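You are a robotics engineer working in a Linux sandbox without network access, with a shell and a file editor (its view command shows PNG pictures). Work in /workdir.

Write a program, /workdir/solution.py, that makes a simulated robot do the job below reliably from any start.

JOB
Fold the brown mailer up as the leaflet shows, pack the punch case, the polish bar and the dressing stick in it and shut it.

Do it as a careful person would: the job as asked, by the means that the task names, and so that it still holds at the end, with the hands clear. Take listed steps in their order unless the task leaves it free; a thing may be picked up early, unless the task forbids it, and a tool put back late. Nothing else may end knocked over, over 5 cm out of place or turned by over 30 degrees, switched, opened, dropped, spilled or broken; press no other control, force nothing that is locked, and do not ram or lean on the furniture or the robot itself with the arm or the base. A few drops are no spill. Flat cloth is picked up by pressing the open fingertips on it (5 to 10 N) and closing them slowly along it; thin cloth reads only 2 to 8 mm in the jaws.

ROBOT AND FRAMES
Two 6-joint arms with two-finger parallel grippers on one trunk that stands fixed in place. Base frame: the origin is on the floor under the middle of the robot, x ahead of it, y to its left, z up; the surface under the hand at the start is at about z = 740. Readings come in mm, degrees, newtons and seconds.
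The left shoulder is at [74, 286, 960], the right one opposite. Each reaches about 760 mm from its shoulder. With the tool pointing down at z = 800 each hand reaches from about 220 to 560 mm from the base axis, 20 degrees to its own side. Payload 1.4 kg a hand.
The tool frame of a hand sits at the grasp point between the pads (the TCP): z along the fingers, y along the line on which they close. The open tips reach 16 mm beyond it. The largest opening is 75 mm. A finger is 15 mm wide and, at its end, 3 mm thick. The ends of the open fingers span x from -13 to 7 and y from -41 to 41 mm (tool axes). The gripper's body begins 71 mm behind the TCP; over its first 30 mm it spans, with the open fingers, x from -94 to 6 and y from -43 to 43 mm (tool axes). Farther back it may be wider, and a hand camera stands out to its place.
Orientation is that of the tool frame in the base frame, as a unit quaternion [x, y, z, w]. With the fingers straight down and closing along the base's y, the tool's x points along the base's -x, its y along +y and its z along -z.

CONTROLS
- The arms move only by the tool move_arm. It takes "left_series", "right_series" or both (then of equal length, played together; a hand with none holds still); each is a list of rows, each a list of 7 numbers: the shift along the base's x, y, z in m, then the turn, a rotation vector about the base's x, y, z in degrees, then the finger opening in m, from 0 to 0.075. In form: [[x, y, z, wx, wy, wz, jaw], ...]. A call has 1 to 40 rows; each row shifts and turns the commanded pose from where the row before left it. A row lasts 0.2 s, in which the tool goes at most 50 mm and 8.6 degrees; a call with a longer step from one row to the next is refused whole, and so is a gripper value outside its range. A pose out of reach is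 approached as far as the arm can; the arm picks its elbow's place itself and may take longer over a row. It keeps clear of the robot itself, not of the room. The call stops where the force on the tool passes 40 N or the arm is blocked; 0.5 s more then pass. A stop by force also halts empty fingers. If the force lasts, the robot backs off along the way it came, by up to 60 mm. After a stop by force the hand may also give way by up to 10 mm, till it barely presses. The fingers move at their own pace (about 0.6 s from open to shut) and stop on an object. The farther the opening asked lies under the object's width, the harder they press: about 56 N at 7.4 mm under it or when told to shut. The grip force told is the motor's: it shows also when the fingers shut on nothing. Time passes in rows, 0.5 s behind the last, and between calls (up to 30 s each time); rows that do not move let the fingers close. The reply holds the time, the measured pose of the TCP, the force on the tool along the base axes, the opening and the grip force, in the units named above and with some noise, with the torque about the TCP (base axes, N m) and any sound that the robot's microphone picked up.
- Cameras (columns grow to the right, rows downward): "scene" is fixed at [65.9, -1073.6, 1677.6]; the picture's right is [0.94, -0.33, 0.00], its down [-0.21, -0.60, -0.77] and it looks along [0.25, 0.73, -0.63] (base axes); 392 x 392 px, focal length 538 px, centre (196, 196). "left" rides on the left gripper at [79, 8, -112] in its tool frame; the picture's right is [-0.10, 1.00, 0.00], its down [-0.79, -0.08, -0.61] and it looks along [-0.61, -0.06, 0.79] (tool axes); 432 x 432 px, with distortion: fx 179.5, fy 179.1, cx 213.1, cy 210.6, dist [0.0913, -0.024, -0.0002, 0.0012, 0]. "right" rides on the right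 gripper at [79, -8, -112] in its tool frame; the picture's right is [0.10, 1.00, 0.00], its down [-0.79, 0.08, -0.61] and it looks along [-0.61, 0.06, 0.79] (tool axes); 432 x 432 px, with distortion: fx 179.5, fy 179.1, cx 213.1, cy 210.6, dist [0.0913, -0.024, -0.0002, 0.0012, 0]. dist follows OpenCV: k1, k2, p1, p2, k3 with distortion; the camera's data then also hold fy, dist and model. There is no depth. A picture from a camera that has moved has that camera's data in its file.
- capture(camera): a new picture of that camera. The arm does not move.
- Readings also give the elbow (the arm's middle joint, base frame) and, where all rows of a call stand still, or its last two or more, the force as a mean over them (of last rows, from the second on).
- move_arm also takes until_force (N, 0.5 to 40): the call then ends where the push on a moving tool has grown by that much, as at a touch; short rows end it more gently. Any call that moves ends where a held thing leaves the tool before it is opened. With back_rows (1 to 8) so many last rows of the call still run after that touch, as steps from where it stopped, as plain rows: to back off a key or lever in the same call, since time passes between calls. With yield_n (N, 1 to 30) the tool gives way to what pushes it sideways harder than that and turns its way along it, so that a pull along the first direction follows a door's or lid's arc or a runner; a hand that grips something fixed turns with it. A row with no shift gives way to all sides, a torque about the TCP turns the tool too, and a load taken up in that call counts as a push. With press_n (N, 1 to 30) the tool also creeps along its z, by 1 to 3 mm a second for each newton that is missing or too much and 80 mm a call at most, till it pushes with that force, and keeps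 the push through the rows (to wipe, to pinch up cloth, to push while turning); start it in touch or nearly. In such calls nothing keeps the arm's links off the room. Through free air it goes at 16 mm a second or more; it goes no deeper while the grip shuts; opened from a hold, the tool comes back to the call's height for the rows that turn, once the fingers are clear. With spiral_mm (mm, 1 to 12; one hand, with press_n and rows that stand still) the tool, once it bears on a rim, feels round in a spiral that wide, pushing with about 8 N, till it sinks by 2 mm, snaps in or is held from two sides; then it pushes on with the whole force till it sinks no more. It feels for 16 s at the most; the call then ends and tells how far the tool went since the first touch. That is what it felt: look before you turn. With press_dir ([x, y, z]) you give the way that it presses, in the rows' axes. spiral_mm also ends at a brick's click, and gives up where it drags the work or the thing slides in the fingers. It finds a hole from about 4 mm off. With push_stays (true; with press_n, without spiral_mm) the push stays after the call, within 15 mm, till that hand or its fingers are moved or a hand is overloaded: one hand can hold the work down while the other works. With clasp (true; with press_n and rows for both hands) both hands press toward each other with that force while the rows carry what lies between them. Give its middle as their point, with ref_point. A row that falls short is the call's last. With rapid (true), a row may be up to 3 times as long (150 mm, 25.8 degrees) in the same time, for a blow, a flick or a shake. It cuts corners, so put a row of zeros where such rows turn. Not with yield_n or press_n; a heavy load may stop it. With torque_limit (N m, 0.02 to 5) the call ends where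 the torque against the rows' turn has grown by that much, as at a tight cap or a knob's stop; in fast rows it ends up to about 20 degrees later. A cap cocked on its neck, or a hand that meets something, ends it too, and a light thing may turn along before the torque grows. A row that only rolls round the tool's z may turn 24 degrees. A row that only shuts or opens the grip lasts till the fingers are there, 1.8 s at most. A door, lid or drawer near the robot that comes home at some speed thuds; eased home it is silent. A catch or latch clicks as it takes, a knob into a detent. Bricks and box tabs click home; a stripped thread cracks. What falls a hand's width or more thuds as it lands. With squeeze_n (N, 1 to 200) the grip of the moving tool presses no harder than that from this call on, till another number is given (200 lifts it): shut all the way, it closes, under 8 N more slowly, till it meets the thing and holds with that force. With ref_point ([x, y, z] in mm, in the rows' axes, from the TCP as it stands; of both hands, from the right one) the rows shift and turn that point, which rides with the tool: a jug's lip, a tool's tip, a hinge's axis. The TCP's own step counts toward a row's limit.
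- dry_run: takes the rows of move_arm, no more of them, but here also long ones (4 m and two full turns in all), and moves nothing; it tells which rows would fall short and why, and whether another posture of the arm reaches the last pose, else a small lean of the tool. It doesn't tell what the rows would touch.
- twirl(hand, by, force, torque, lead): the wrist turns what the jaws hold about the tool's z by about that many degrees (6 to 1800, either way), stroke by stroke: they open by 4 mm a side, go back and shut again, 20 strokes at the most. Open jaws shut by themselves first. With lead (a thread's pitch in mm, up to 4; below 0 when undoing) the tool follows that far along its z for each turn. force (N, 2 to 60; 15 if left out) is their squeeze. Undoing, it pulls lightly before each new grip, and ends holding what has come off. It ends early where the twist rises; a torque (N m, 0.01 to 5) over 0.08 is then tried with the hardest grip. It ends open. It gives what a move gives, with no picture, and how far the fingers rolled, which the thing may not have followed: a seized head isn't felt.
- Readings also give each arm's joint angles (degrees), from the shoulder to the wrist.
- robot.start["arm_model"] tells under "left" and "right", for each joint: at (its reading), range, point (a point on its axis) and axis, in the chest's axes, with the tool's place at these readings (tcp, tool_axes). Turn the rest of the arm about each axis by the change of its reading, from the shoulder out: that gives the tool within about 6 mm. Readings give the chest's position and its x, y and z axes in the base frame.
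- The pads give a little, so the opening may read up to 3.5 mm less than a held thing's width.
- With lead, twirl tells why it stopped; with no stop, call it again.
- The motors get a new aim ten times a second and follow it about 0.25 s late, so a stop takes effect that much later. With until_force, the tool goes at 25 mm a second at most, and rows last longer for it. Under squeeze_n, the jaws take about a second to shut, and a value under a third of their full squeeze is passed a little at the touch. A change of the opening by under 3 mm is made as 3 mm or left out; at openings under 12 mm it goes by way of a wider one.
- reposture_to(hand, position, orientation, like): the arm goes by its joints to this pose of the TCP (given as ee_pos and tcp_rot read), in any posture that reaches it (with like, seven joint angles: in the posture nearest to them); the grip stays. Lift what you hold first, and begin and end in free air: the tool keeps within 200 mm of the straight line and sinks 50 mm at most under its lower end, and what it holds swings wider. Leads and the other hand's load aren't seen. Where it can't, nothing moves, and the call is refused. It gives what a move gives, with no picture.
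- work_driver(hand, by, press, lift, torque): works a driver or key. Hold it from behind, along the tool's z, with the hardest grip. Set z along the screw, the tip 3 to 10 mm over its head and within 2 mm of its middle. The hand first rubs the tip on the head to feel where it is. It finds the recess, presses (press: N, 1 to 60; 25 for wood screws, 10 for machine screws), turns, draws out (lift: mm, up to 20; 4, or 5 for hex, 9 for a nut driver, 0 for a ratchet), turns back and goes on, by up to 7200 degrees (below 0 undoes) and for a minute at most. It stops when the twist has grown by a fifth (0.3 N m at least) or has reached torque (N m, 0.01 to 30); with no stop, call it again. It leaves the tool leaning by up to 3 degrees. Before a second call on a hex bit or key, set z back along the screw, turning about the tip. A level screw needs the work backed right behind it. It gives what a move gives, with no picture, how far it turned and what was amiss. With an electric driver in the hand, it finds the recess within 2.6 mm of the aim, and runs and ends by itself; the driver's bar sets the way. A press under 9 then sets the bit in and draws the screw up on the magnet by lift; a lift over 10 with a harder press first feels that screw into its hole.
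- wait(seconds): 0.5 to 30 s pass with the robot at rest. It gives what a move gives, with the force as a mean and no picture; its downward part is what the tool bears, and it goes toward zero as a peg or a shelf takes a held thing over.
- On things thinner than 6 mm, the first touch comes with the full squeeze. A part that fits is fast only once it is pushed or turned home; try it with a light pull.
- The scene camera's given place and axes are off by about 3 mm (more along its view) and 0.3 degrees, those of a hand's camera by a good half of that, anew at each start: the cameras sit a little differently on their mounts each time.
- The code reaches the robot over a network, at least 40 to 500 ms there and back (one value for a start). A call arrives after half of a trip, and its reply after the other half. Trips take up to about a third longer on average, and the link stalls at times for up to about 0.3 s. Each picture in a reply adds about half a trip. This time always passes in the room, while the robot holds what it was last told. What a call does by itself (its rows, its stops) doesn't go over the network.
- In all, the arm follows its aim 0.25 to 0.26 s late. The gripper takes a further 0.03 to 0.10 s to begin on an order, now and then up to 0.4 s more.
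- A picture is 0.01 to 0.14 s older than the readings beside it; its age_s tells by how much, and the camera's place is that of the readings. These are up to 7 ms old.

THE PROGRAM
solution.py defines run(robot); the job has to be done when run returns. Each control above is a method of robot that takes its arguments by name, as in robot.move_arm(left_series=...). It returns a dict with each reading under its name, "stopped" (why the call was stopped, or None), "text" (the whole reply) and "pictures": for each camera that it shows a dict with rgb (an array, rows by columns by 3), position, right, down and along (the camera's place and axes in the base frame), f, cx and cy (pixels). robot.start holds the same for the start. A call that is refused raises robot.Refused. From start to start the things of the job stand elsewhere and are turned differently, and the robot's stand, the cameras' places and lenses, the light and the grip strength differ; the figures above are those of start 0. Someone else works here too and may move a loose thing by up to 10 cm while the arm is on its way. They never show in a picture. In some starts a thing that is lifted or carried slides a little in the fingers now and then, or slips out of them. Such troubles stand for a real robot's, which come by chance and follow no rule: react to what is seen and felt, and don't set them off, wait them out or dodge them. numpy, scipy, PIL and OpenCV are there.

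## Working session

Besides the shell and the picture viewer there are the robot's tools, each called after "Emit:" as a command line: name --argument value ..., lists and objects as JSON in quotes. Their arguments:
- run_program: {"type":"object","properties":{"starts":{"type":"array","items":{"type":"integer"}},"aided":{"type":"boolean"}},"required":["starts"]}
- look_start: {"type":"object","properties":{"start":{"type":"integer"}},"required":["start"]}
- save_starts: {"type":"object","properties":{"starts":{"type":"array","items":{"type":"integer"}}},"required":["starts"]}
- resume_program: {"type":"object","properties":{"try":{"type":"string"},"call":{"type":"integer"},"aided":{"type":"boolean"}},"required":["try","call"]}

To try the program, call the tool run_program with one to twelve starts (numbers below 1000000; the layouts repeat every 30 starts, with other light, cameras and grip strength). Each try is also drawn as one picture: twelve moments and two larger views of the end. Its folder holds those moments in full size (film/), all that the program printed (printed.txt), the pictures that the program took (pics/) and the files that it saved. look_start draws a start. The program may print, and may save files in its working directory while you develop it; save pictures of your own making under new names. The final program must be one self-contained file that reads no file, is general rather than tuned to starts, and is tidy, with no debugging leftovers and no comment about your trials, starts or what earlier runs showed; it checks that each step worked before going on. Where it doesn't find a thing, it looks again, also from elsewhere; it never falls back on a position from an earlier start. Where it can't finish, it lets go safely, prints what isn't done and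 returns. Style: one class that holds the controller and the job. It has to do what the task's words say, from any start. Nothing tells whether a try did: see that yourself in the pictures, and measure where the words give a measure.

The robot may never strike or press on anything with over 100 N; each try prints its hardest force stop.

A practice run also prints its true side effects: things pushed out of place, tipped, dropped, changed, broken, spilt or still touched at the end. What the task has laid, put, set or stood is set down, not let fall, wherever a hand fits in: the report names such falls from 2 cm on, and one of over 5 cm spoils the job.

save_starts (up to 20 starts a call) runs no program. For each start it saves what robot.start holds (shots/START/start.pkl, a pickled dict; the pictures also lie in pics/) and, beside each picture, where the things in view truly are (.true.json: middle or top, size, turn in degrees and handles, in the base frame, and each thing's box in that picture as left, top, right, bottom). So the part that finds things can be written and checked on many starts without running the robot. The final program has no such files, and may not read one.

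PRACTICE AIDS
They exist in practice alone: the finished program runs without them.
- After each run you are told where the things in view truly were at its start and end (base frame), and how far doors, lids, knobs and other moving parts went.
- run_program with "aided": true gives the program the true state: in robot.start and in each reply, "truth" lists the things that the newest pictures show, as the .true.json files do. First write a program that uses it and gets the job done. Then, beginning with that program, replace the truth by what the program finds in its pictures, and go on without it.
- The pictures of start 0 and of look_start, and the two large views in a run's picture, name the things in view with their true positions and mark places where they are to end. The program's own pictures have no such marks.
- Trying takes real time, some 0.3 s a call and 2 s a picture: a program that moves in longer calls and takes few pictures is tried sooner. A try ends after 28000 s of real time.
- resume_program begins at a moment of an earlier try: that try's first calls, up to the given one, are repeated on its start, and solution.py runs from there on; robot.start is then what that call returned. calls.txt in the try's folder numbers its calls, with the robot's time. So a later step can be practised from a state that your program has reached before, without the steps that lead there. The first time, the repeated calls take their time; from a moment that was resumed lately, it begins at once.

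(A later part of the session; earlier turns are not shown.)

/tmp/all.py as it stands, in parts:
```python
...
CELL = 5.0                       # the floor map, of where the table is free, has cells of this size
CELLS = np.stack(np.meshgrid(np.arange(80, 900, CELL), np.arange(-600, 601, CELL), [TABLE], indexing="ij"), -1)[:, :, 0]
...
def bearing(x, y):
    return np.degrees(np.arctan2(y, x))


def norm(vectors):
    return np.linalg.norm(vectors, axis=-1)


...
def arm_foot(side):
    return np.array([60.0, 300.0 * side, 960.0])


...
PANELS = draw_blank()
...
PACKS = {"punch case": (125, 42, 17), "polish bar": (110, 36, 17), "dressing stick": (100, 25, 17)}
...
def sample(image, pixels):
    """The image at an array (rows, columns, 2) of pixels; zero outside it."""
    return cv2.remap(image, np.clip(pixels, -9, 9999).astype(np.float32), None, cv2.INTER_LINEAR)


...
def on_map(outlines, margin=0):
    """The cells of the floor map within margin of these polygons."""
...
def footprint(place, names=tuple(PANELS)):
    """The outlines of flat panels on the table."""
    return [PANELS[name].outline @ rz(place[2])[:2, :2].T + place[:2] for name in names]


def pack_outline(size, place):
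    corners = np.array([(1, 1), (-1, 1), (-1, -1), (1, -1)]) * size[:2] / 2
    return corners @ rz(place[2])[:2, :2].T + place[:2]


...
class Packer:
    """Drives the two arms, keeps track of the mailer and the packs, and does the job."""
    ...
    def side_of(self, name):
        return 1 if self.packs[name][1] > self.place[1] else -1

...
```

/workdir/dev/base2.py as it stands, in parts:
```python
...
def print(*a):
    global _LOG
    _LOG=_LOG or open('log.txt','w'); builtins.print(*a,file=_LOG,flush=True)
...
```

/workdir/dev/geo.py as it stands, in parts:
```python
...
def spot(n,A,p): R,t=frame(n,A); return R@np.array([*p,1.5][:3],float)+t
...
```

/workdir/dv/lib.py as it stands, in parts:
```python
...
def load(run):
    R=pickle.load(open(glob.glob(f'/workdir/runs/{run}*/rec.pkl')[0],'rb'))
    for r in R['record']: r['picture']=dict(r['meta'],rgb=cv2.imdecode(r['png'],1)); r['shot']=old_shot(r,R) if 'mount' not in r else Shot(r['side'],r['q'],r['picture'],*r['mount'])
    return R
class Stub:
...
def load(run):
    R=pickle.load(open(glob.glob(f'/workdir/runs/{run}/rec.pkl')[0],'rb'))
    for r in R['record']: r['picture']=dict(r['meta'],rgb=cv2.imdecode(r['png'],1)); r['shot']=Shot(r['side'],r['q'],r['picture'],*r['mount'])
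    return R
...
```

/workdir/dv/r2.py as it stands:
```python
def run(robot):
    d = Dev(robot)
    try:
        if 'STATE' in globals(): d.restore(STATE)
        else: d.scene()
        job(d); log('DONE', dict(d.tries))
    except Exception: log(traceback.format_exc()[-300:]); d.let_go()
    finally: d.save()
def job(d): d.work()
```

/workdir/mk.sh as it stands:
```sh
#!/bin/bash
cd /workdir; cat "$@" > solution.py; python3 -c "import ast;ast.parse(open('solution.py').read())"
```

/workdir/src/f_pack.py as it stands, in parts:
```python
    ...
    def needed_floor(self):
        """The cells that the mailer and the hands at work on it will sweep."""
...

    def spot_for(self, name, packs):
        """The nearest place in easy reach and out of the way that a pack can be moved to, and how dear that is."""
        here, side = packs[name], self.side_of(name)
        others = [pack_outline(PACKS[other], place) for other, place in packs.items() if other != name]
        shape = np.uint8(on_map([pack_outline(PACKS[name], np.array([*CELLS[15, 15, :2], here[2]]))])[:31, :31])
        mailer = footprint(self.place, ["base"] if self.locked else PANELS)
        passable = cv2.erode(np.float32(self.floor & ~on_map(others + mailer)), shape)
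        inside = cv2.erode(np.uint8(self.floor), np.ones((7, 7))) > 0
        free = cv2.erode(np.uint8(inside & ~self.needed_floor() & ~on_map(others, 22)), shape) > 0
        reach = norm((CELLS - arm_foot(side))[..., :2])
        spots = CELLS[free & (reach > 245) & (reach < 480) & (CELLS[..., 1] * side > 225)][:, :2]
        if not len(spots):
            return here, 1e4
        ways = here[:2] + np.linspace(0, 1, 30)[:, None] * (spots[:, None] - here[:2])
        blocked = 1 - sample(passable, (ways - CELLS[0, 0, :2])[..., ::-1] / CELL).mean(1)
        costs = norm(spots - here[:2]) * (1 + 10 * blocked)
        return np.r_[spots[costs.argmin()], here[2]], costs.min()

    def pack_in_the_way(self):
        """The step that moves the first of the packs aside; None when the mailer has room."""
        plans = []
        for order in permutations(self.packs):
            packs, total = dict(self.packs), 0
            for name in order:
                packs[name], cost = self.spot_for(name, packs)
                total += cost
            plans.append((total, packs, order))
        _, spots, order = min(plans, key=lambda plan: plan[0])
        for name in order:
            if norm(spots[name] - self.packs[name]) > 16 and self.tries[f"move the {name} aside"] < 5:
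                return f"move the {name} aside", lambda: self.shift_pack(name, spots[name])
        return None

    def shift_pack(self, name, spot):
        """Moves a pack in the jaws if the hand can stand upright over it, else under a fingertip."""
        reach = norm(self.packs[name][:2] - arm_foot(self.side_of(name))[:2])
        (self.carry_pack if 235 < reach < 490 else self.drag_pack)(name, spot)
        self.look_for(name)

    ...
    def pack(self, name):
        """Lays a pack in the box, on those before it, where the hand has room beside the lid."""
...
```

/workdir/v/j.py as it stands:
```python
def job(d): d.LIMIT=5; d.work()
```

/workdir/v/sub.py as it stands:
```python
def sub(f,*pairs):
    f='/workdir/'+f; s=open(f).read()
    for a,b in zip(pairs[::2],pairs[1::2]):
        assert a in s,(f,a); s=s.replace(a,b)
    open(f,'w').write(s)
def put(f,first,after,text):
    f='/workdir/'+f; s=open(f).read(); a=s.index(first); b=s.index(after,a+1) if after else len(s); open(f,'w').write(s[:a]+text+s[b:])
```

View /tmp/a.png

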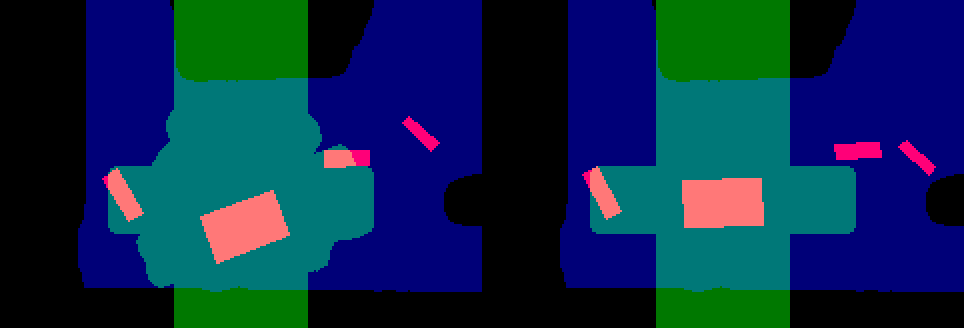

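```bash
cd /workdir && python3 - <<'EOF'
exec(open('/workdir/v/sub.py').read())
put('src/f_pack.py','    def spot_for(','    def pack_in_the_way','''    def spot_for(self, name, packs):
        """The nearest place in easy reach and out of the way that a pack can be moved to, and how dear that is."""
        here, side = packs[name], self.side_of(name)
        others = [pack_outline(PACKS[other], place) for other, place in packs.items() if other != name]
        mailer = footprint(self.place, ["base"] if self.locked else PANELS)
        reach, needed = norm((CELLS - arm_foot(side))[..., :2]), np.float32(self.needed_floor())
        inside = cv2.erode(np.uint8(self.floor), np.ones((7, 7))) & ~on_map(others, 22)
        askew = (here[2] - bearing(*(here[:2] - arm_foot(side)[:2])) + 90) % 180 - 90
        found = [(1e5, here)]
        for turn in (0, -30, 30, -60, 60) if self.can_grip(name) else (0,):
            outline = pack_outline(PACKS[name], np.array([*CELLS[15, 15, :2], here[2] + turn]))
            shape = np.uint8(on_map([outline])[:31, :31])
            free = (cv2.erode(inside, shape) > 0) & (reach > 245) & (reach < 480) & (CELLS[..., 1] * side > 225)
            if free.any() and abs(askew + turn) < 95:
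                spots, passable = CELLS[free][:, :2], cv2.erode(np.float32(self.floor & ~on_map(others + mailer)), shape)
                ways = here[:2] + np.linspace(0, 1, 30)[:, None] * (spots[:, None] - here[:2])
                blocked = 1 - sample(passable, (ways - CELLS[0, 0, :2])[..., ::-1] / CELL).mean(1)
                costs = norm(spots - here[:2]) * (1 + 10 * blocked) + 2 * abs(turn)
                costs += 200 * np.sqrt(abs(cv2.filter2D(needed, -1, np.float32(shape))[free]))
                found.append((costs.min(), np.r_[spots[costs.argmin()], here[2] + turn]))
        return min(found, key=lambda spot: spot[0])[::-1]

''')
sub('src/f_pack.py','''    def shift_pack(self, name, spot):
        """Moves a pack in the jaws if the hand can stand upright over it, else under a fingertip."""
        reach = norm(self.packs[name][:2] - arm_foot(self.side_of(name))[:2])
        (self.carry_pack if 235 < reach < 490 else self.drag_pack)(name, spot)
''','''    def can_grip(self, name):
        """Whether the hand can stand upright over a pack."""
        return 235 < norm(self.packs[name][:2] - arm_foot(self.side_of(name))[:2]) < 490

    def shift_pack(self, name, spot):
        (self.carry_pack if self.can_grip(name) else self.drag_pack)(name, spot)
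''')
EOF
cat > v/sp.py <<'EOF'
exec(open('/workdir/dv/lib.py').read())
seen=set()
for run in sorted(glob.glob('/workdir/runs/1[01][0-9]_*'))[::-1]:
    n=int(run.split('start')[1])%30
    if n in seen: continue
    try: R=pickle.load(open(run+'/rec.pkl','rb')); k=min(R['states']); st=pickle.loads(R['states'][k])[0]
    except Exception: continue
    if k>60 or 'stations' not in st or not st['stations']: continue
    seen.add(n); d=Packer(Stub()); d.__dict__.update(st); d.tries=Counter(); t=time.process_time(); o=[]
    d.shift_pack=lambda name,spot:(o.append(f'{name[:2]}{d.packs[name].astype(int)}>{spot.astype(int)}'),d.packs.update({name:spot}))
    for i in range(8):
        s=d.pack_in_the_way()
        if not s: break
        s[1]()
    print(n,*o,[int(d.spot_for(m,d.packs)[1]) for m in d.packs],f'{(time.process_time()-t)/(i+1):.1f}s')
EOF
python3 v/sp.py | sed 's/  */ /g'
```

```text
5 pu[572 270 51]>[535 355 51] [0, 1, 2] 0.6s
4 po[ 357 -327 157]>[ 310 -345 157] dr[ 587 -292 46]>[ 535 -295 46] [1, 0, 0] 0.6s
3 pu[552 315 92]>[535 315 92] dr[ 599 -323 146]>[ 535 -325 146] [0, 14, 0] 0.5s
2 pu[462 282 6]>[535 325 -23] dr[ 563 -329 105]>[ 535 -330 105] [0, 1, 0] 0.5s
1 pu[582 432 38]>[525 415 38] po[ 289 -222 130]>[ 265 -435 130] dr[ 380 -229 86]>[ 500 -250 86] [0, 0, 0] 0.7s
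0 pu[409 294 32]>[535 295 62] po[ 501 -265 91]>[ 525 -335 91] dr[ 563 -449 46]>[ 510 -465 46] [0, 0, 0] 0.5s
29 dr[ 526 -207 72]>[ 525 -250 72] [15, 1, 0] 0.9s
28 pu[495 197 39]>[525 260 69] po[ 467 -318 91]>[ 505 -340 91] [0, 0, 1] 0.7s
27 pu[620 316 92]>[535 345 92] po[ 557 -234 148]>[ 535 -335 148] dr[ 359 -318 173]>[ 360 -350 173] [0, 0, 0] 0.6s
25 pu[483 252 135]>[535 300 135] dr[ 578 -326 156]>[ 535 -325 156] [0, 8, 0] 0.6s
24 pu[520 266 150]>[530 325 150] po[ 306 -298 152]>[ 305 -345 152] [0, 0, 10] 1.0s
23 pu[572 338 127]>[535 340 127] po[ 554 -142 4]>[ 535 -335 4] dr[ 350 -302 29]>[ 350 -370 29] [0, 0, 0] 0.6s
26 po[ 348 -274 177]>[ 510 -355 177] [11, 0, 0] 0.8s
18 pu[472 290 26]>[535 350 26] po[ 540 -173 28]>[ 535 -310 28] dr[ 343 -248 39]>[ 330 -375 39] [0, 0, 0] 0.7s
22 pu[565 207 144]>[535 315 144] dr[ 590 -301 102]>[ 535 -305 102] [0, 2, 0] 0.7s
21 pu[396 257 134]>[500 335 134] po[ 244 -359 88]>[ 265 -435 88] dr[ 533 -252 150]>[ 535 -290 150] [0, 0, 0] 0.6s
20 pu[413 186 88]>[510 255 88] dr[ 555 -358 3]>[ 535 -360 3] po[ 501 -272 11]>[ 400 -365 11] [0, 0, 0] 0.7s
19 po[ 513 -234 2]>[ 525 -250 62] dr[ 552 -364 161]>[ 535 -365 161] [1, 0, 0] 0.6s
17 po[ 417 -310 154]>[ 375 -375 154] dr[ 626 -232 94]>[ 535 -335 94] [10, 0, 0] 0.6s
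16 pu[630 309 111]>[535 310 111] po[ 638 -308 98]>[ 530 -370 98] dr[ 466 -253 122]>[ 425 -350 182] [0, 0, 0] 0.5s
15 po[ 589 -108 98]>[ 535 -250 98] dr[ 386 -250 35]>[ 295 -370 65] [1, 0, 0] 0.6s
14 dr[ 444 -346 152]>[ 445 -370 152] po[ 508 -155 9]>[ 535 -300 39] [16, 0, 0] 0.6s
13 pu[441 341 131]>[470 365 131] po[ 488 -184 54]>[ 535 -280 54] dr[ 393 -256 98]>[ 300 -350 98] [0, 0, 0] 0.6s
12 pu[489 328 74]>[520 330 74] po[ 233 -313 95]>[ 295 -370 95] dr[ 415 -191 161]>[ 535 -235 161] [0, 0, 0] 0.7s
11 po[ 333 -337 12]>[ 335 -365 12] dr[ 478 -303 51]>[ 500 -320 51] [1, 0, 0] 0.8s
10 pu[449 398 91]>[480 385 31] dr[ 471 -235 98]>[ 505 -315 98] [0, 0, 0] 0.9s
9 po[ 549 -197 106]>[ 535 -330 106] dr[ 329 -300 13]>[ 330 -360 13] [1, 0, 0] 0.7s
8 po[ 440 -320 174]>[ 440 -360 174] dr[ 496 -218 6]>[ 535 -235 6] [14, 0, 0] 1.0s
6 pu[478 227 24]>[510 265 84] po[ 469 -286 3]>[ 470 -350 3] [0, 0, 0] 0.9s
```

```bash
cd /workdir && python3 dv/mock.py 0 -1 | tail -5 | cut -c1-300; mkdir -p bak/src_122 && cp src/*.py bak/src_122/ && ./mk.sh src/*.py dv/dev.py dv/r2.py v/j.py
```

```text
seat_side:1279/press_tabs:1271 r rack/r.front_ear=5 r rack/r.outer=3 r rack/r.top=1 r rack/r.inner=2
seat_side:1280 r rack/r.outer=6 r rack/r.top=4 r rack/r.inner=5
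fold_wing:1318 l rack/l.wing=2 r rack/r.wing=2
shut_lid:1373 r rack/tuck=0
{'move the punch case aside': 1, 'move the dressing stick aside': 2, 'move the polish bar aside': 1, 'take the blank to where I crease the front wall': 1, 'crease the front wall': 1, 'raise the front wall': 1, 'take the blank to where I raise the back wall': 1, 'raise the back wall': 1, 'take the bl
```

Emit:
run_program --starts '[90,66,68,69,70,72,74,75,76,79]' --aided true

```text
start 90: the program ran to its end; ended at 1128 s after 604 calls; force stops 0; side effects: none; picture: runs/123_start90/film.png
truly, at the start (base frame, mm): brown mailer middle [332.0, -8.0, 741.0], turned -69.0 degrees; punch case middle [407.0, 297.0, 748.0], turned 33.0 degrees; brown mailer inside top [336.0, -7.0, 743.0], turned -69.0 degrees; polish bar middle [504.0, -263.0, 748.0], turned 91.0 degrees; dressing stick middle [567.0, -447.0, 748.0], turned 46.0 degrees; brown mailer left outer wall middle [284.0, 118.0, 741.0], turned to -0.0 degrees (shut 90.0, open 0.0); brown mailer right inner wall middle [408.0, -208.0, 741.0], turned to 0.0 degrees (shut 90.0, open 0.0); brown mailer left back ear middle [376.0, 139.0, 741.0], turned to 0.0 degrees (shut 90.0, open 0.0); brown mailer left wall top middle [269.0, 155.0, 741.0], turned to 0.0 degrees (shut 90.0, open 0.0); brown mailer right wall top middle [394.0, -171.0, 741.0], turned to 0.0 degrees (shut 90.0, open 0.0); brown mailer right front ear middle [287.0, -155.0, 741.0], turned to -0.0 degrees (shut 90.0, open 0.0); brown mailer right outer wall middle [380.0, -134.0, 741.0], turned to -0.0 degrees (shut 90.0, open 0.0); brown mailer left inner wall middle [255.0, 192.0, 741.0], turned to 0.0 degrees (shut 90.0, open 0.0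); brown mailer left front ear middle [201.0, 72.0, 741.0], turned to -0.0 degrees (shut 90.0, open 0.0); brown mailer back wall middle [421.0, 26.0, 741.0], turned to -0.0 degrees (shut 90.0, open 0.0); brown mailer front wall middle [243.0, -42.0, 741.0], turned to -0.0 degrees (shut 90.0, open 0.0)
truly, at the end (base frame, mm): brown mailer right wall top middle [383.0, -97.0, 815.0], turned to 89.8 degrees (shut 90.0, open 0.0); brown mailer left wall top middle [386.0, 93.0, 815.0], turned to 90.0 degrees (shut 90.0, open 0.0); brown mailer right outer wall middle [383.0, -100.0, 778.0], turned to 89.6 degrees (shut 90.0, open 0.0); brown mailer right lid wing middle [385.0, -89.0, 785.0], turned to 89.2 degrees (shut 90.0, open 0.0); brown mailer right inner wall middle [383.0, -93.0, 779.0], turned to 89.7 degrees (shut 90.0, open 0.0); brown mailer left outer wall middle [386.0, 97.0, 778.0], turned to 89.6 degrees (shut 90.0, open 0.0); brown mailer left lid wing middle [387.0, 85.0, 785.0], turned to 90.1 degrees (shut 90.0, open 0.0); brown mailer left inner wall middle [386.0, 90.0, 779.0], turned to 89.4 degrees (shut 90.0, open 0.0); brown mailer lid middle [385.0, -2.0, 812.0], turned to 91.3 degrees (shut 90.0, open 0.0); brown mailer front wall middle [325.0, -1.0, 778.0], turned to 89.3 degrees (shut 90.0, open 0.0); brown mailer tuck flap middle [328.0, -1.0, 777.0], turned to 88.4 degrees (shut 90.0, open 0.0); brown mailer back wall middle [443.0, -3.0, 778.0], turned to 91.0 degrees (shut 90.0, open 0.0); scrap tray middle [395.0, -570.0, 755.0], turned -88.0 degrees
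truly, parts that move: brown mailer left outer wall turns from 90 (shut) to 0 (open) degrees: -0 at the start, -0.1 to 90 on the way, 89.6 at the end; brown mailer right inner wall turns from 90 (shut) to 0 (open) degrees: 0 at the start, 0 to 101.4 on the way, 89.7 at the end; brown mailer left back ear turns from 90 (shut) to 0 (open) degrees: 0 at the start, -35.6 to 167.5 on the way, 89.5 at the end; brown mailer left wall top turns from 90 (shut) to 0 (open) degrees: 0 at the start, -1.5 to 90.4 on the way, 90 at the end; brown mailer right wall top turns from 90 (shut) to 0 (open) degrees: 0 at the start, -1.5 to 91.1 on the way, 89.8 at the end; brown mailer right front ear turns from 90 (shut) to 0 (open) degrees: -0 at the start, -21.8 to 166.9 on the way, 89.5 at the end; brown mailer right outer wall turns from 90 (shut) to 0 (open) degrees: -0 at the start, -0.1 to 90.3 on the way, 89.6 at the end; brown mailer left inner wall turns from 90 (shut) to 0 (open) degrees: 0 at the start, 0 to 99.4 on the way, 89.4 at the end

start 66: the program ran to its end; ended at 1454 s after 651 calls; force stops 1, the hardest at 40 N; side effects: none; picture: runs/123_start66/film.png
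truly, at the start (base frame, mm): brown mailer middle [295.0, -35.0, 741.0], turned -98.0 degrees; punch case middle [487.0, 224.0, 748.0], turned 24.0 degrees; brown mailer inside top [298.0, -36.0, 743.0], turned -98.0 degrees; polish bar middle [475.0, -287.0, 748.0], turned 3.0 degrees; dressing stick middle [346.0, -411.0, 748.0], turned -163.0 degrees; brown mailer left outer wall middle [312.0, 99.0, 741.0], turned to -0.0 degrees (shut 90.0, open 0.0); brown mailer left front ear middle [217.0, 98.0, 741.0], turned to -0.0 degrees (shut 90.0, open 0.0); brown mailer front wall middle [200.0, -22.0, 741.0], turned to -0.0 degrees (shut 90.0, open 0.0); brown mailer left wall top middle [318.0, 138.0, 741.0], turned to 0.0 degrees (shut 90.0, open 0.0); brown mailer right inner wall middle [266.0, -247.0, 741.0], turned to 0.0 degrees (shut 90.0, open 0.0); brown mailer right wall top middle [271.0, -208.0, 741.0], turned to 0.0 degrees (shut 90.0, open 0.0); brown mailer left back ear middle [404.0, 73.0, 741.0], turned to 0.0 degrees (shut 90.0, open 0.0); brown mailer back wall middle [389.0, -48.0, 741.0], turned to -0.0 degrees (shut 90.0, open 0.0); brown mailer right outer wall middle [277.0, -169.0, 741.0], turned to -0.0 degrees (shut 90.0, open 0.0); brown mailer left inner wall middle [323.0, 177.0, 741.0], turned to 0.0 degrees (shut 90.0, open 0.0); brown mailer right back ear middle [372.0, -168.0, 741.0], turned to 0.0 degrees (shut 90.0, open 0.0)
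truly, at the end (base frame, mm): brown mailer right wall top middle [396.0, -98.0, 815.0], turned to 90.2 degrees (shut 90.0, open 0.0); brown mailer left wall top middle [391.0, 92.0, 815.0], turned to 88.9 degrees (shut 90.0, open 0.0); brown mailer right outer wall middle [396.0, -102.0, 778.0], turned to 89.6 degrees (shut 90.0, open 0.0); brown mailer right lid wing middle [397.0, -90.0, 785.0], turned to 90.8 degrees (shut 90.0, open 0.0); brown mailer left outer wall middle [391.0, 95.0, 778.0], turned to 89.6 degrees (shut 90.0, open 0.0); brown mailer left lid wing middle [393.0, 84.0, 785.0], turned to 89.8 degrees (shut 90.0, open 0.0); brown mailer right inner wall middle [396.0, -95.0, 779.0], turned to 89.3 degrees (shut 90.0, open 0.0); brown mailer left inner wall middle [392.0, 88.0, 779.0], turned to 90.5 degrees (shut 90.0, open 0.0); brown mailer lid middle [394.0, -3.0, 812.0], turned to 91.3 degrees (shut 90.0, open 0.0); brown mailer front wall middle [334.0, -4.0, 778.0], turned to 89.3 degrees (shut 90.0, open 0.0); brown mailer tuck flap middle [337.0, -4.0, 777.0], turned to 88.4 degrees (shut 90.0, open 0.0); brown mailer back wall middle [452.0, -2.0, 778.0], turned to 91.0 degrees (shut 90.0, open 0.0); scrap tray middle [395.0, -570.0, 755.0], turned -88.0 degrees
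truly, parts that move: brown mailer left outer wall turns from 90 (shut) to 0 (open) degrees: -0 at the start, -0.3 to 90.3 on the way, 89.6 at the end; brown mailer left front ear turns from 90 (shut) to 0 (open) degrees: -0 at the start, -21.6 to 164.9 on the way, 89.5 at the end; brown mailer front wall turns from 90 (shut) to 0 (open) degrees: -0 at the start, -0 to 147.3 on the way, 89.3 at the end; brown mailer left wall top turns from 90 (shut) to 0 (open) degrees: 0 at the start, -1.2 to 91 on the way, 88.9 at the end; brown mailer right inner wall turns from 90 (shut) to 0 (open) degrees: 0 at the start, 0 to 111 on the way, 89.3 at the end; brown mailer right wall top turns from 90 (shut) to 0 (open) degrees: 0 at the start, -1.6 to 91.1 on the way, 90.2 at the end; brown mailer left back ear turns from 90 (shut) to 0 (open) degrees: 0 at the start, -36.5 to 165 on the way, 89.5 at the end; brown mailer back wall turns from 90 (shut) to 0 (open) degrees: -0 at the start, -0.1 to 148.6 on the way, 91 at the end
Trouble as I raise the back wall: the arm was stopped: stopped in row 1 (right hand): the force on the tool passed its limit at 40 N (the readings are from after the stop); the commanded pose is now the measured one

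start 68: the program ran to its end; ended at 1303 s after 626 calls; force stops 0; side effects: none; picture: runs/123_start68/film.png
truly, at the start (base frame, mm): brown mailer middle [284.0, 53.0, 741.0], turned -76.0 degrees; punch case middle [452.0, 376.0, 748.0], turned -145.0 degrees; brown mailer inside top [287.0, 54.0, 743.0], turned -76.0 degrees; polish bar middle [436.0, -319.0, 748.0], turned -6.0 degrees; dressing stick middle [493.0, -217.0, 748.0], turned -174.0 degrees; brown mailer left back ear middle [344.0, 194.0, 741.0], turned to 0.0 degrees (shut 90.0, open 0.0); brown mailer right wall top middle [327.0, -116.0, 741.0], turned to 0.0 degrees (shut 90.0, open 0.0); brown mailer right outer wall middle [317.0, -78.0, 741.0], turned to -0.0 degrees (shut 90.0, open 0.0); brown mailer right inner wall middle [337.0, -154.0, 741.0], turned to 0.0 degrees (shut 90.0, open 0.0); brown mailer left lid wing middle [438.0, 211.0, 741.0], turned to 0.0 degrees (shut 90.0, open 0.0); brown mailer right front ear middle [223.0, -88.0, 741.0], turned to -0.0 degrees (shut 90.0, open 0.0); brown mailer left outer wall middle [250.0, 184.0, 741.0], turned to -0.0 degrees (shut 90.0, open 0.0); brown mailer back wall middle [376.0, 77.0, 741.0], turned to -0.0 degrees (shut 90.0, open 0.0); brown mailer left wall top middle [240.0, 222.0, 741.0], turned to 0.0 degrees (shut 90.0, open 0.0); brown mailer right back ear middle [405.0, -41.0, 741.0], turned to 0.0 degrees (shut 90.0, open 0.0); brown mailer lid middle [467.0, 100.0, 741.0], turned to -0.0 degrees (shut 90.0, open 0.0)
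truly, at the end (base frame, mm): brown mailer right wall top middle [373.0, -97.0, 815.0], turned to 89.2 degrees (shut 90.0, open 0.0); brown mailer left wall top middle [376.0, 94.0, 815.0], turned to 89.9 degrees (shut 90.0, open 0.0); brown mailer right outer wall middle [373.0, -100.0, 778.0], turned to 89.6 degrees (shut 90.0, open 0.0); brown mailer right lid wing middle [375.0, -89.0, 785.0], turned to 89.9 degrees (shut 90.0, open 0.0); brown mailer left outer wall middle [376.0, 97.0, 778.0], turned to 89.6 degrees (shut 90.0, open 0.0); brown mailer right inner wall middle [373.0, -93.0, 779.0], turned to 90.2 degrees (shut 90.0, open 0.0); brown mailer left lid wing middle [377.0, 86.0, 785.0], turned to 89.6 degrees (shut 90.0, open 0.0); brown mailer left inner wall middle [376.0, 90.0, 779.0], turned to 89.5 degrees (shut 90.0, open 0.0); brown mailer lid middle [375.0, -2.0, 812.0], turned to 91.3 degrees (shut 90.0, open 0.0); brown mailer front wall middle [315.0, -1.0, 778.0], turned to 89.3 degrees (shut 90.0, open 0.0); brown mailer tuck flap middle [318.0, -1.0, 777.0], turned to 88.4 degrees (shut 90.0, open 0.0); brown mailer back wall middle [433.0, -3.0, 778.0], turned to 91.0 degrees (shut 90.0, open 0.0); scrap tray middle [345.0, -470.0, 755.0], turned -88.0 degrees; leaflet middle [744.0, 58.0, 873.0], turned -90.0 degrees
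truly, parts that move: brown mailer left back ear turns from 90 (shut) to 0 (open) degrees: 0 at the start, -11.7 to 167 on the way, 89.5 at the end; brown mailer right wall top turns from 90 (shut) to 0 (open) degrees: 0 at the start, -1.5 to 92.8 on the way, 89.2 at the end; brown mailer right outer wall turns from 90 (shut) to 0 (open) degrees: -0 at the start, -0.1 to 90.3 on the way, 89.6 at the end; brown mailer right inner wall turns from 90 (shut) to 0 (open) degrees: 0 at the start, 0 to 110.1 on the way, 90.2 at the end; brown mailer left lid wing turns from 90 (shut) to 0 (open) degrees: 0 at the start, 0 to 169.3 on the way, 89.6 at the end; brown mailer right front ear turns from 90 (shut) to 0 (open) degrees: -0 at the start, -23.2 to 166.7 on the way, 89.5 at the end; brown mailer left outer wall turns from 90 (shut) to 0 (open) degrees: -0 at the start, -0.1 to 90.3 on the way, 89.6 at the end; brown mailer back wall turns from 90 (shut) to 0 (open) degrees: -0 at the start, -0.1 to 148.8 on the way, 91 at the end

start 69: the program ran to its end; ended at 1104 s after 609 calls; force stops 0; side effects: none; picture: runs/123_start69/film.png
truly, at the start (base frame, mm): brown mailer middle [335.0, 39.0, 741.0], turned -72.0 degrees; punch case middle [531.0, 349.0, 748.0], turned 146.0 degrees; brown mailer inside top [339.0, 40.0, 743.0], turned -72.0 degrees; polish bar middle [551.0, -201.0, 748.0], turned 107.0 degrees; dressing stick middle [329.0, -304.0, 748.0], turned 13.0 degrees; brown mailer right front ear middle [284.0, -106.0, 741.0], turned to -0.0 degrees (shut 90.0, open 0.0); brown mailer left outer wall middle [292.0, 167.0, 741.0], turned to -0.0 degrees (shut 90.0, open 0.0); brown mailer right outer wall middle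 [377.0, -89.0, 741.0], turned to -0.0 degrees (shut 90.0, open 0.0); brown mailer left wall top middle [280.0, 205.0, 741.0], turned to 0.0 degrees (shut 90.0, open 0.0); brown mailer right wall top middle [390.0, -127.0, 741.0], turned to 0.0 degrees (shut 90.0, open 0.0); brown mailer left back ear middle [386.0, 184.0, 741.0], turned to 0.0 degrees (shut 90.0, open 0.0); brown mailer left front ear middle [207.0, 125.0, 741.0], turned to -0.0 degrees (shut 90.0, open 0.0); brown mailer right inner wall middle [402.0, -164.0, 741.0], turned to 0.0 degrees (shut 90.0, open 0.0); brown mailer left inner wall middle [267.0, 242.0, 741.0], turned to 0.0 degrees (shut 90.0, open 0.0); brown mailer back wall middle [426.0, 69.0, 741.0], turned to -0.0 degrees (shut 90.0, open 0.0); brown mailer front wall middle [244.0, 9.0, 741.0], turned to -0.0 degrees (shut 90.0, open 0.0)
truly, at the end (base frame, mm): brown mailer left wall top middle [382.0, 90.0, 815.0], turned to 89.4 degrees (shut 90.0, open 0.0); brown mailer right wall top middle [380.0, -100.0, 815.0], turned to 89.7 degrees (shut 90.0, open 0.0); brown mailer left outer wall middle [382.0, 94.0, 778.0], turned to 89.6 degrees (shut 90.0, open 0.0); brown mailer left lid wing middle [383.0, 81.0, 785.0], turned to 91.3 degrees (shut 90.0, open 0.0); brown mailer right outer wall middle [380.0, -103.0, 778.0], turned to 89.6 degrees (shut 90.0, open 0.0); brown mailer right lid wing middle [382.0, -92.0, 785.0], turned to 89.2 degrees (shut 90.0, open 0.0); brown mailer left inner wall middle [382.0, 86.0, 779.0], turned to 90.0 degrees (shut 90.0, open 0.0); brown mailer right inner wall middle [380.0, -96.0, 779.0], turned to 89.7 degrees (shut 90.0, open 0.0); brown mailer lid middle [381.0, -5.0, 812.0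], turned to 91.3 degrees (shut 90.0, open 0.0); brown mailer front wall middle [321.0, -4.0, 778.0], turned to 89.3 degrees (shut 90.0, open 0.0); brown mailer tuck flap middle [324.0, -4.0, 777.0], turned to 88.4 degrees (shut 90.0, open 0.0); brown mailer back wall middle [439.0, -5.0, 778.0], turned to 91.0 degrees (shut 90.0, open 0.0); scrap tray middle [395.0, -470.0, 755.0], turned -88.0 degrees
truly, parts that move: brown mailer right front ear turns from 90 (shut) to 0 (open) degrees: -0 at the start, -22.4 to 166 on the way, 89.5 at the end; brown mailer left outer wall turns from 90 (shut) to 0 (open) degrees: -0 at the start, -0.1 to 89.9 on the way, 89.6 at the end; brown mailer right outer wall turns from 90 (shut) to 0 (open) degrees: -0 at the start, -0.1 to 90.3 on the way, 89.6 at the end; brown mailer left wall top turns from 90 (shut) to 0 (open) degrees: 0 at the start, -1.5 to 92 on the way, 89.4 at the end; brown mailer right wall top turns from 90 (shut) to 0 (open) degrees: 0 at the start, -1.3 to 90.7 on the way, 89.7 at the end; brown mailer left back ear turns from 90 (shut) to 0 (open) degrees: 0 at the start, -36.2 to 166.1 on the way, 89.5 at the end; brown mailer left front ear turns from 90 (shut) to 0 (open) degrees: -0 at the start, -22.4 to 162.8 on the way, 89.5 at the end; brown mailer right inner wall turns from 90 (shut) to 0 (open) degrees: 0 at the start, 0 to 103.3 on the way, 89.7 at the end

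start 70: the program ran to its end; ended at 1164 s after 593 calls; force stops 0; side effects: none; picture: runs/123_start70/film.png
truly, at the start (base frame, mm): brown mailer middle [312.0, -49.0, 741.0], turned -79.0 degrees; punch case middle [455.0, 396.0, 748.0], turned -89.0 degrees; brown mailer inside top [316.0, -48.0, 743.0], turned -79.0 degrees; polish bar middle [376.0, -361.0, 748.0], turned 173.0 degrees; dressing stick middle [474.0, -239.0, 748.0], turned 98.0 degrees; brown mailer left outer wall middle [287.0, 84.0, 741.0], turned to -0.0 degrees (shut 90.0, open 0.0); brown mailer left back ear middle [382.0, 88.0, 741.0], turned to 0.0 degrees (shut 90.0, open 0.0); brown mailer left wall top middle [279.0, 123.0, 741.0], turned to 0.0 degrees (shut 90.0, open 0.0); brown mailer left inner wall middle [272.0, 162.0, 741.0], turned to 0.0 degrees (shut 90.0, open 0.0); brown mailer back wall middle [406.0, -31.0, 741.0], turned to -0.0 degrees (shut 90.0, open 0.0); brown mailer left front ear middle [197.0, 53.0, 741.0], turned to -0.0 degrees (shut 90.0, open 0.0); brown mailer left lid wing middle [477.0, 99.0, 741.0], turned to 0.0 degrees (shut 90.0, open 0.0); brown mailer right wall top middle [344.0, -220.0, 741.0], turned to 0.0 degrees (shut 90.0, open 0.0); brown mailer right inner wall middle [351.0, -259.0, 741.0], turned to 0.0 degrees (shut 90.0, open 0.0); brown mailer right outer wall middle [336.0, -181.0, 741.0], turned to -0.0 degrees (shut 90.0, open 0.0); brown mailer front wall middle [218.0, -66.0, 741.0], turned to -0.0 degrees (shut 90.0, open 0.0)
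truly, at the end (base frame, mm): brown mailer right wall top middle [387.0, -103.0, 815.0], turned to 90.0 degrees (shut 90.0, open 0.0); brown mailer left wall top middle [383.0, 87.0, 815.0], turned to 90.1 degrees (shut 90.0, open 0.0); brown mailer right outer wall middle [387.0, -107.0, 778.0], turned to 89.6 degrees (shut 90.0, open 0.0); brown mailer right lid wing middle [388.0, -95.0, 785.0], turned to 89.5 degrees (shut 90.0, open 0.0); brown mailer right inner wall middle [387.0, -99.0, 779.0], turned to 89.4 degrees (shut 90.0, open 0.0); brown mailer left outer wall middle [383.0, 90.0, 778.0], turned to 89.6 degrees (shut 90.0, open 0.0); brown mailer left lid wing middle [385.0, 79.0, 785.0], turned to 89.7 degrees (shut 90.0, open 0.0); brown mailer left inner wall middle [383.0, 83.0, 779.0], turned to 89.3 degrees (shut 90.0, open 0.0); brown mailer lid middle [385.0, -8.0, 812.0], turned to 91.3 degrees (shut 90.0, open 0.0); brown mailer front wall middle [325.0, -9.0, 778.0], turned to 89.3 degrees (shut 90.0, open 0.0); brown mailer tuck flap middle [328.0, -9.0, 777.0], turned to 88.4 degrees (shut 90.0, open 0.0); brown mailer back wall middle [443.0, -7.0, 778.0], turned to 91.0 degrees (shut 90.0, open 0.0); scrap tray middle [345.0, -520.0, 755.0], turned -88.0 degrees; leaflet middle [741.0, 31.0, 873.0], turned -92.0 degrees
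truly, parts that move: brown mailer left outer wall turns from 90 (shut) to 0 (open) degrees: -0 at the start, -0.1 to 89.8 on the way, 89.6 at the end; brown mailer left back ear turns from 90 (shut) to 0 (open) degrees: 0 at the start, -36.8 to 165.5 on the way, 89.5 at the end; brown mailer left wall top turns from 90 (shut) to 0 (open) degrees: 0 at the start, -1.4 to 90.8 on the way, 90.1 at the end; brown mailer left inner wall turns from 90 (shut) to 0 (open) degrees: 0 at the start, 0 to 102.4 on the way, 89.3 at the end; brown mailer back wall turns from 90 (shut) to 0 (open) degrees: -0 at the start, -0.1 to 148.6 on the way, 91 at the end; brown mailer left front ear turns from 90 (shut) to 0 (open) degrees: -0 at the start, -21.7 to 163.1 on the way, 89.5 at the end; brown mailer left lid wing turns from 90 (shut) to 0 (open) degrees: 0 at the start, -4 to 169.5 on the way, 89.7 at the end; brown mailer right wall top turns from 90 (shut) to 0 (open) degrees: 0 at the start, -1.5 to 90.8 on the way, 90 at the end

start 72: the program ran to its end; ended at 1175 s after 647 calls; force stops 0; side effects: none; picture: runs/123_start72/film.png
truly, at the start (base frame, mm): brown mailer middle [291.0, 63.0, 741.0], turned -94.0 degrees; punch case middle [478.0, 337.0, 748.0], turned 75.0 degrees; brown mailer inside top [295.0, 62.0, 743.0], turned -94.0 degrees; polish bar middle [231.0, -309.0, 748.0], turned -84.0 degrees; dressing stick middle [413.0, -183.0, 748.0], turned -18.0 degrees; brown mailer right wall top middle [278.0, -112.0, 741.0], turned to 0.0 degrees (shut 90.0, open 0.0); brown mailer right outer wall middle [281.0, -72.0, 741.0], turned to -0.0 degrees (shut 90.0, open 0.0); brown mailer right inner wall middle [275.0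, -151.0, 741.0], turned to 0.0 degrees (shut 90.0, open 0.0); brown mailer right back ear middle [376.0, -65.0, 741.0], turned to 0.0 degrees (shut 90.0, open 0.0); brown mailer left outer wall middle [301.0, 197.0, 741.0], turned to -0.0 degrees (shut 90.0, open 0.0); brown mailer left back ear middle [394.0, 177.0, 741.0], turned to 0.0 degrees (shut 90.0, open 0.0); brown mailer back wall middle [386.0, 56.0, 741.0], turned to -0.0 degrees (shut 90.0, open 0.0); brown mailer left wall top middle [304.0, 237.0, 741.0], turned to 0.0 degrees (shut 90.0, open 0.0); brown mailer left front ear middle [206.0, 191.0, 741.0], turned to -0.0 degrees (shut 90.0, open 0.0); brown mailer front wall middle [196.0, 70.0, 741.0], turned to -0.0 degrees (shut 90.0, open 0.0); brown mailer right front ear middle [188.0, -52.0, 741.0], turned to -0.0 degrees (shut 90.0, open 0.0)
truly, at the end (base frame, mm): brown mailer left wall top middle [375.0, 102.0, 815.0], turned to 89.3 degrees (shut 90.0, open 0.0); brown mailer right wall top middle [376.0, -89.0, 815.0], turned to 89.8 degrees (shut 90.0, open 0.0); brown mailer left outer wall middle [375.0, 105.0, 778.0], turned to 89.6 degrees (shut 90.0, open 0.0); brown mailer left lid wing middle [376.0, 94.0, 785.0], turned to 89.2 degrees (shut 90.0, open 0.0); brown mailer right outer wall middle [376.0, -92.0, 778.0], turned to 89.6 degrees (shut 90.0, open 0.0); brown mailer right lid wing middle [378.0, -80.0, 785.0], turned to 90.7 degrees (shut 90.0, open 0.0); brown mailer left inner wall middle [375.0, 98.0, 779.0], turned to 90.1 degrees (shut 90.0, open 0.0); brown mailer right inner wall middle [376.0, -85.0, 779.0], turned to 89.6 degrees (shut 90.0, open 0.0); brown mailer lid middle [376.0, 7.0, 812.0], turned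 to 91.3 degrees (shut 90.0, open 0.0); brown mailer front wall middle [316.0, 6.0, 778.0], turned to 89.3 degrees (shut 90.0, open 0.0); brown mailer tuck flap middle [319.0, 6.0, 777.0], turned to 88.4 degrees (shut 90.0, open 0.0); brown mailer back wall middle [434.0, 7.0, 778.0], turned to 91.0 degrees (shut 90.0, open 0.0); scrap tray middle [345.0, -520.0, 755.0], turned -88.0 degrees; leaflet middle [735.0, 1.0, 873.0], turned -94.0 degrees
truly, parts that move: brown mailer right wall top turns from 90 (shut) to 0 (open) degrees: 0 at the start, -1.4 to 91.1 on the way, 89.8 at the end; brown mailer right outer wall turns from 90 (shut) to 0 (open) degrees: -0 at the start, -0.2 to 90.3 on the way, 89.6 at the end; brown mailer right inner wall turns from 90 (shut) to 0 (open) degrees: 0 at the start, 0 to 110.7 on the way, 89.6 at the end; brown mailer right back ear turns from 90 (shut) to 0 (open) degrees: 0 at the start, -35.4 to 161.7 on the way, 89.5 at the end; brown mailer left outer wall turns from 90 (shut) to 0 (open) degrees: -0 at the start, -0.1 to 90.3 on the way, 89.6 at the end; brown mailer left back ear turns from 90 (shut) to 0 (open) degrees: 0 at the start, -10.1 to 167.1 on the way, 89.5 at the end; brown mailer back wall turns from 90 (shut) to 0 (open) degrees: -0 at the start, -0.1 to 147.9 on the way, 91 at the end; brown mailer left wall top turns from 90 (shut) to 0 (open) degrees: 0 at the start, -1.3 to 90.2 on the way, 89.3 at the end

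start 74: the program ran to its end; ended at 1162 s after 635 calls; force stops 0; side effects: none; picture: runs/123_start74/film.png
truly, at the start (base frame, mm): brown mailer middle [306.0, 80.0, 741.0], turned -104.0 degrees; punch case middle [398.0, 389.0, 748.0], turned -90.0 degrees; brown mailer inside top [310.0, 79.0, 743.0], turned -104.0 degrees; polish bar middle [517.0, -153.0, 748.0], turned 9.0 degrees; dressing stick middle [453.0, -345.0, 748.0], turned -27.0 degrees; brown mailer right inner wall middle [255.0, -128.0, 741.0], turned to 0.0 degrees (shut 90.0, open 0.0); brown mailer right wall top middle [265.0, -90.0, 741.0], turned to 0.0 degrees (shut 90.0, open 0.0); brown mailer right outer wall middle [274.0, -51.0, 741.0], turned to -0.0 degrees (shut 90.0, open 0.0); brown mailer right back ear middle [369.0, -60.0, 741.0], turned to 0.0 degrees (shut 90.0, open 0.0); brown mailer left outer wall middle [338.0, 211.0, 741.0], turned to -0.0 degrees (shut 90.0, open 0.0); brown mailer left front ear middle [244.0, 221.0, 741.0], turned to -0.0 degrees (shut 90.0, open 0.0); brown mailer front wall middle [214.0, 103.0, 741.0], turned to -0.0 degrees (shut 90.0, open 0.0); brown mailer left wall top middle [348.0, 250.0, 741.0], turned to 0.0 degrees (shut 90.0, open 0.0); brown mailer right lid wing middle [463.0, -76.0, 741.0], turned to 0.0 degrees (shut 90.0, open 0.0); brown mailer left back ear middle [427.0, 176.0, 741.0], turned to 0.0 degrees (shut 90.0, open 0.0); brown mailer right front ear middle [186.0, -15.0, 741.0], turned to -0.0 degrees (shut 90.0, open 0.0)
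truly, at the end (base frame, mm): brown mailer left wall top middle [392.0, 99.0, 815.0], turned to 89.3 degrees (shut 90.0, open 0.0); brown mailer right wall top middle [396.0, -92.0, 815.0], turned to 89.3 degrees (shut 90.0, open 0.0); brown mailer left outer wall middle [392.0, 102.0, 778.0], turned to 89.6 degrees (shut 90.0, open 0.0); brown mailer left lid wing middle [394.0, 91.0, 785.0], turned to 89.2 degrees (shut 90.0, open 0.0); brown mailer right outer wall middle [396.0, -95.0, 778.0], turned to 89.6 degrees (shut 90.0, open 0.0); brown mailer left inner wall middle [392.0, 95.0, 779.0], turned to 90.1 degrees (shut 90.0, open 0.0); brown mailer right lid wing middle [397.0, -83.0, 785.0], turned to 91.4 degrees (shut 90.0, open 0.0); brown mailer right inner wall middle [396.0, -88.0, 779.0], turned to 90.1 degrees (shut 90.0, open 0.0); brown mailer lid middle [394.0, 3.0, 812.0], turned to 91.3 degrees (shut 90.0, open 0.0); brown mailer front wall middle [335.0, 2.0, 778.0], turned to 89.3 degrees (shut 90.0, open 0.0); brown mailer tuck flap middle [338.0, 2.0, 777.0], turned to 88.4 degrees (shut 90.0, open 0.0); brown mailer back wall middle [452.0, 5.0, 778.0], turned to 91.0 degrees (shut 90.0, open 0.0); scrap tray middle [395.0, -470.0, 755.0], turned -88.0 degrees
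truly, parts that move: brown mailer right inner wall turns from 90 (shut) to 0 (open) degrees: 0 at the start, 0 to 110.2 on the way, 90.1 at the end; brown mailer right wall top turns from 90 (shut) to 0 (open) degrees: 0 at the start, -0.8 to 91 on the way, 89.3 at the end; brown mailer right outer wall turns from 90 (shut) to 0 (open) degrees: -0 at the start, -0.1 to 90.3 on the way, 89.6 at the end; brown mailer right back ear turns from 90 (shut) to 0 (open) degrees: 0 at the start, -35.1 to 162.5 on the way, 89.5 at the end; brown mailer left outer wall turns from 90 (shut) to 0 (open) degrees: -0 at the start, -0.1 to 90.3 on the way, 89.6 at the end; brown mailer left front ear turns from 90 (shut) to 0 (open) degrees: -0 at the start, -22.2 to 164.8 on the way, 89.5 at the end; brown mailer front wall turns from 90 (shut) to 0 (open) degrees: -0 at the start, -0 to 147.5 on the way, 89.3 at the end; brown mailer left wall top turns from 90 (shut) to 0 (open) degrees: 0 at the start, -1.3 to 90.4 on the way, 89.3 at the end

start 75: the program ran to its end; ended at 1340 s after 670 calls; force stops 0; side effects: none; picture: runs/123_start75/film.png
truly, at the start (base frame, mm): brown mailer middle [276.0, 70.0, 741.0], turned -91.0 degrees; punch case middle [366.0, 441.0, 748.0], turned -148.0 degrees; brown mailer inside top [280.0, 70.0, 743.0], turned -91.0 degrees; polish bar middle [592.0, -110.0, 748.0], turned -80.0 degrees; dressing stick middle [388.0, -251.0, 748.0], turned -145.0 degrees; brown mailer left back ear middle [373.0, 190.0, 741.0], turned to 0.0 degrees (shut 90.0, open 0.0); brown mailer right back ear middle [368.0, -53.0, 741.0], turned to 0.0 degrees (shut 90.0, open 0.0); brown mailer left outer wall middle [279.0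, 205.0, 741.0], turned to -0.0 degrees (shut 90.0, open 0.0); brown mailer right outer wall middle [274.0, -65.0, 741.0], turned to -0.0 degrees (shut 90.0, open 0.0); brown mailer right wall top middle [273.0, -104.0, 741.0], turned to 0.0 degrees (shut 90.0, open 0.0); brown mailer left wall top middle [279.0, 245.0, 741.0], turned to 0.0 degrees (shut 90.0, open 0.0); brown mailer right inner wall middle [272.0, -144.0, 741.0], turned to 0.0 degrees (shut 90.0, open 0.0); brown mailer left inner wall middle [280.0, 284.0, 741.0], turned to 0.0 degrees (shut 90.0, open 0.0); brown mailer left lid wing middle [468.0, 181.0, 741.0], turned to 0.0 degrees (shut 90.0, open 0.0); brown mailer back wall middle [372.0, 69.0, 741.0], turned to -0.0 degrees (shut 90.0, open 0.0); brown mailer right lid wing middle [463.0, -47.0, 741.0], turned to 0.0 degrees (shut 90.0, open 0.0)
truly, at the end (base frame, mm): brown mailer left wall top middle [384.0, 95.0, 815.0], turned to 89.8 degrees (shut 90.0, open 0.0); brown mailer right wall top middle [386.0, -95.0, 815.0], turned to 89.2 degrees (shut 90.0, open 0.0); brown mailer left outer wall middle [384.0, 98.0, 778.0], turned to 89.6 degrees (shut 90.0, open 0.0); brown mailer left lid wing middle [385.0, 87.0, 785.0], turned to 89.2 degrees (shut 90.0, open 0.0); brown mailer right outer wall middle [386.0, -99.0, 778.0], turned to 89.6 degrees (shut 90.0, open 0.0); brown mailer left inner wall middle [384.0, 91.0, 779.0], turned to 89.6 degrees (shut 90.0, open 0.0); brown mailer right lid wing middle [387.0, -87.0, 785.0], turned to 89.2 degrees (shut 90.0, open 0.0); brown mailer right inner wall middle [386.0, -91.0, 779.0], turned to 90.2 degrees (shut 90.0, open 0.0); brown mailer lid middle [385.0, 0.0, 812.0], turned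 to 91.3 degrees (shut 90.0, open 0.0); brown mailer front wall middle [325.0, -1.0, 778.0], turned to 89.3 degrees (shut 90.0, open 0.0); brown mailer tuck flap middle [328.0, -1.0, 777.0], turned to 88.4 degrees (shut 90.0, open 0.0); brown mailer back wall middle [443.0, 1.0, 778.0], turned to 91.0 degrees (shut 90.0, open 0.0); scrap tray middle [395.0, -420.0, 755.0], turned -88.0 degrees; new grindstone middle [415.0, -610.0, 821.0], turned -90.0 degrees; leaflet middle [789.0, 157.0, 873.0], turned -90.0 degrees; steel flange middle [415.0, -610.0, 804.0], turned -90.0 degrees
truly, parts that move: brown mailer left back ear turns from 90 (shut) to 0 (open) degrees: 0 at the start, -25 to 164.8 on the way, 89.5 at the end; brown mailer right back ear turns from 90 (shut) to 0 (open) degrees: 0 at the start, -35.7 to 164.5 on the way, 89.5 at the end; brown mailer left outer wall turns from 90 (shut) to 0 (open) degrees: -0 at the start, -0.1 to 90.3 on the way, 89.6 at the end; brown mailer right outer wall turns from 90 (shut) to 0 (open) degrees: -0 at the start, -0.2 to 90.3 on the way, 89.6 at the end; brown mailer right wall top turns from 90 (shut) to 0 (open) degrees: 0 at the start, -1.2 to 91 on the way, 89.2 at the end; brown mailer left wall top turns from 90 (shut) to 0 (open) degrees: 0 at the start, -0.8 to 90.3 on the way, 89.8 at the end; brown mailer right inner wall turns from 90 (shut) to 0 (open) degrees: 0 at the start, 0 to 109.8 on the way, 90.2 at the end; brown mailer left inner wall turns from 90 (shut) to 0 (open) degrees: 0 at the start, 0 to 109 on the way, 89.6 at the end

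start 76: the program ran to its end; ended at 1152 s after 624 calls; force stops 0; side effects: none; picture: runs/123_start76/film.png
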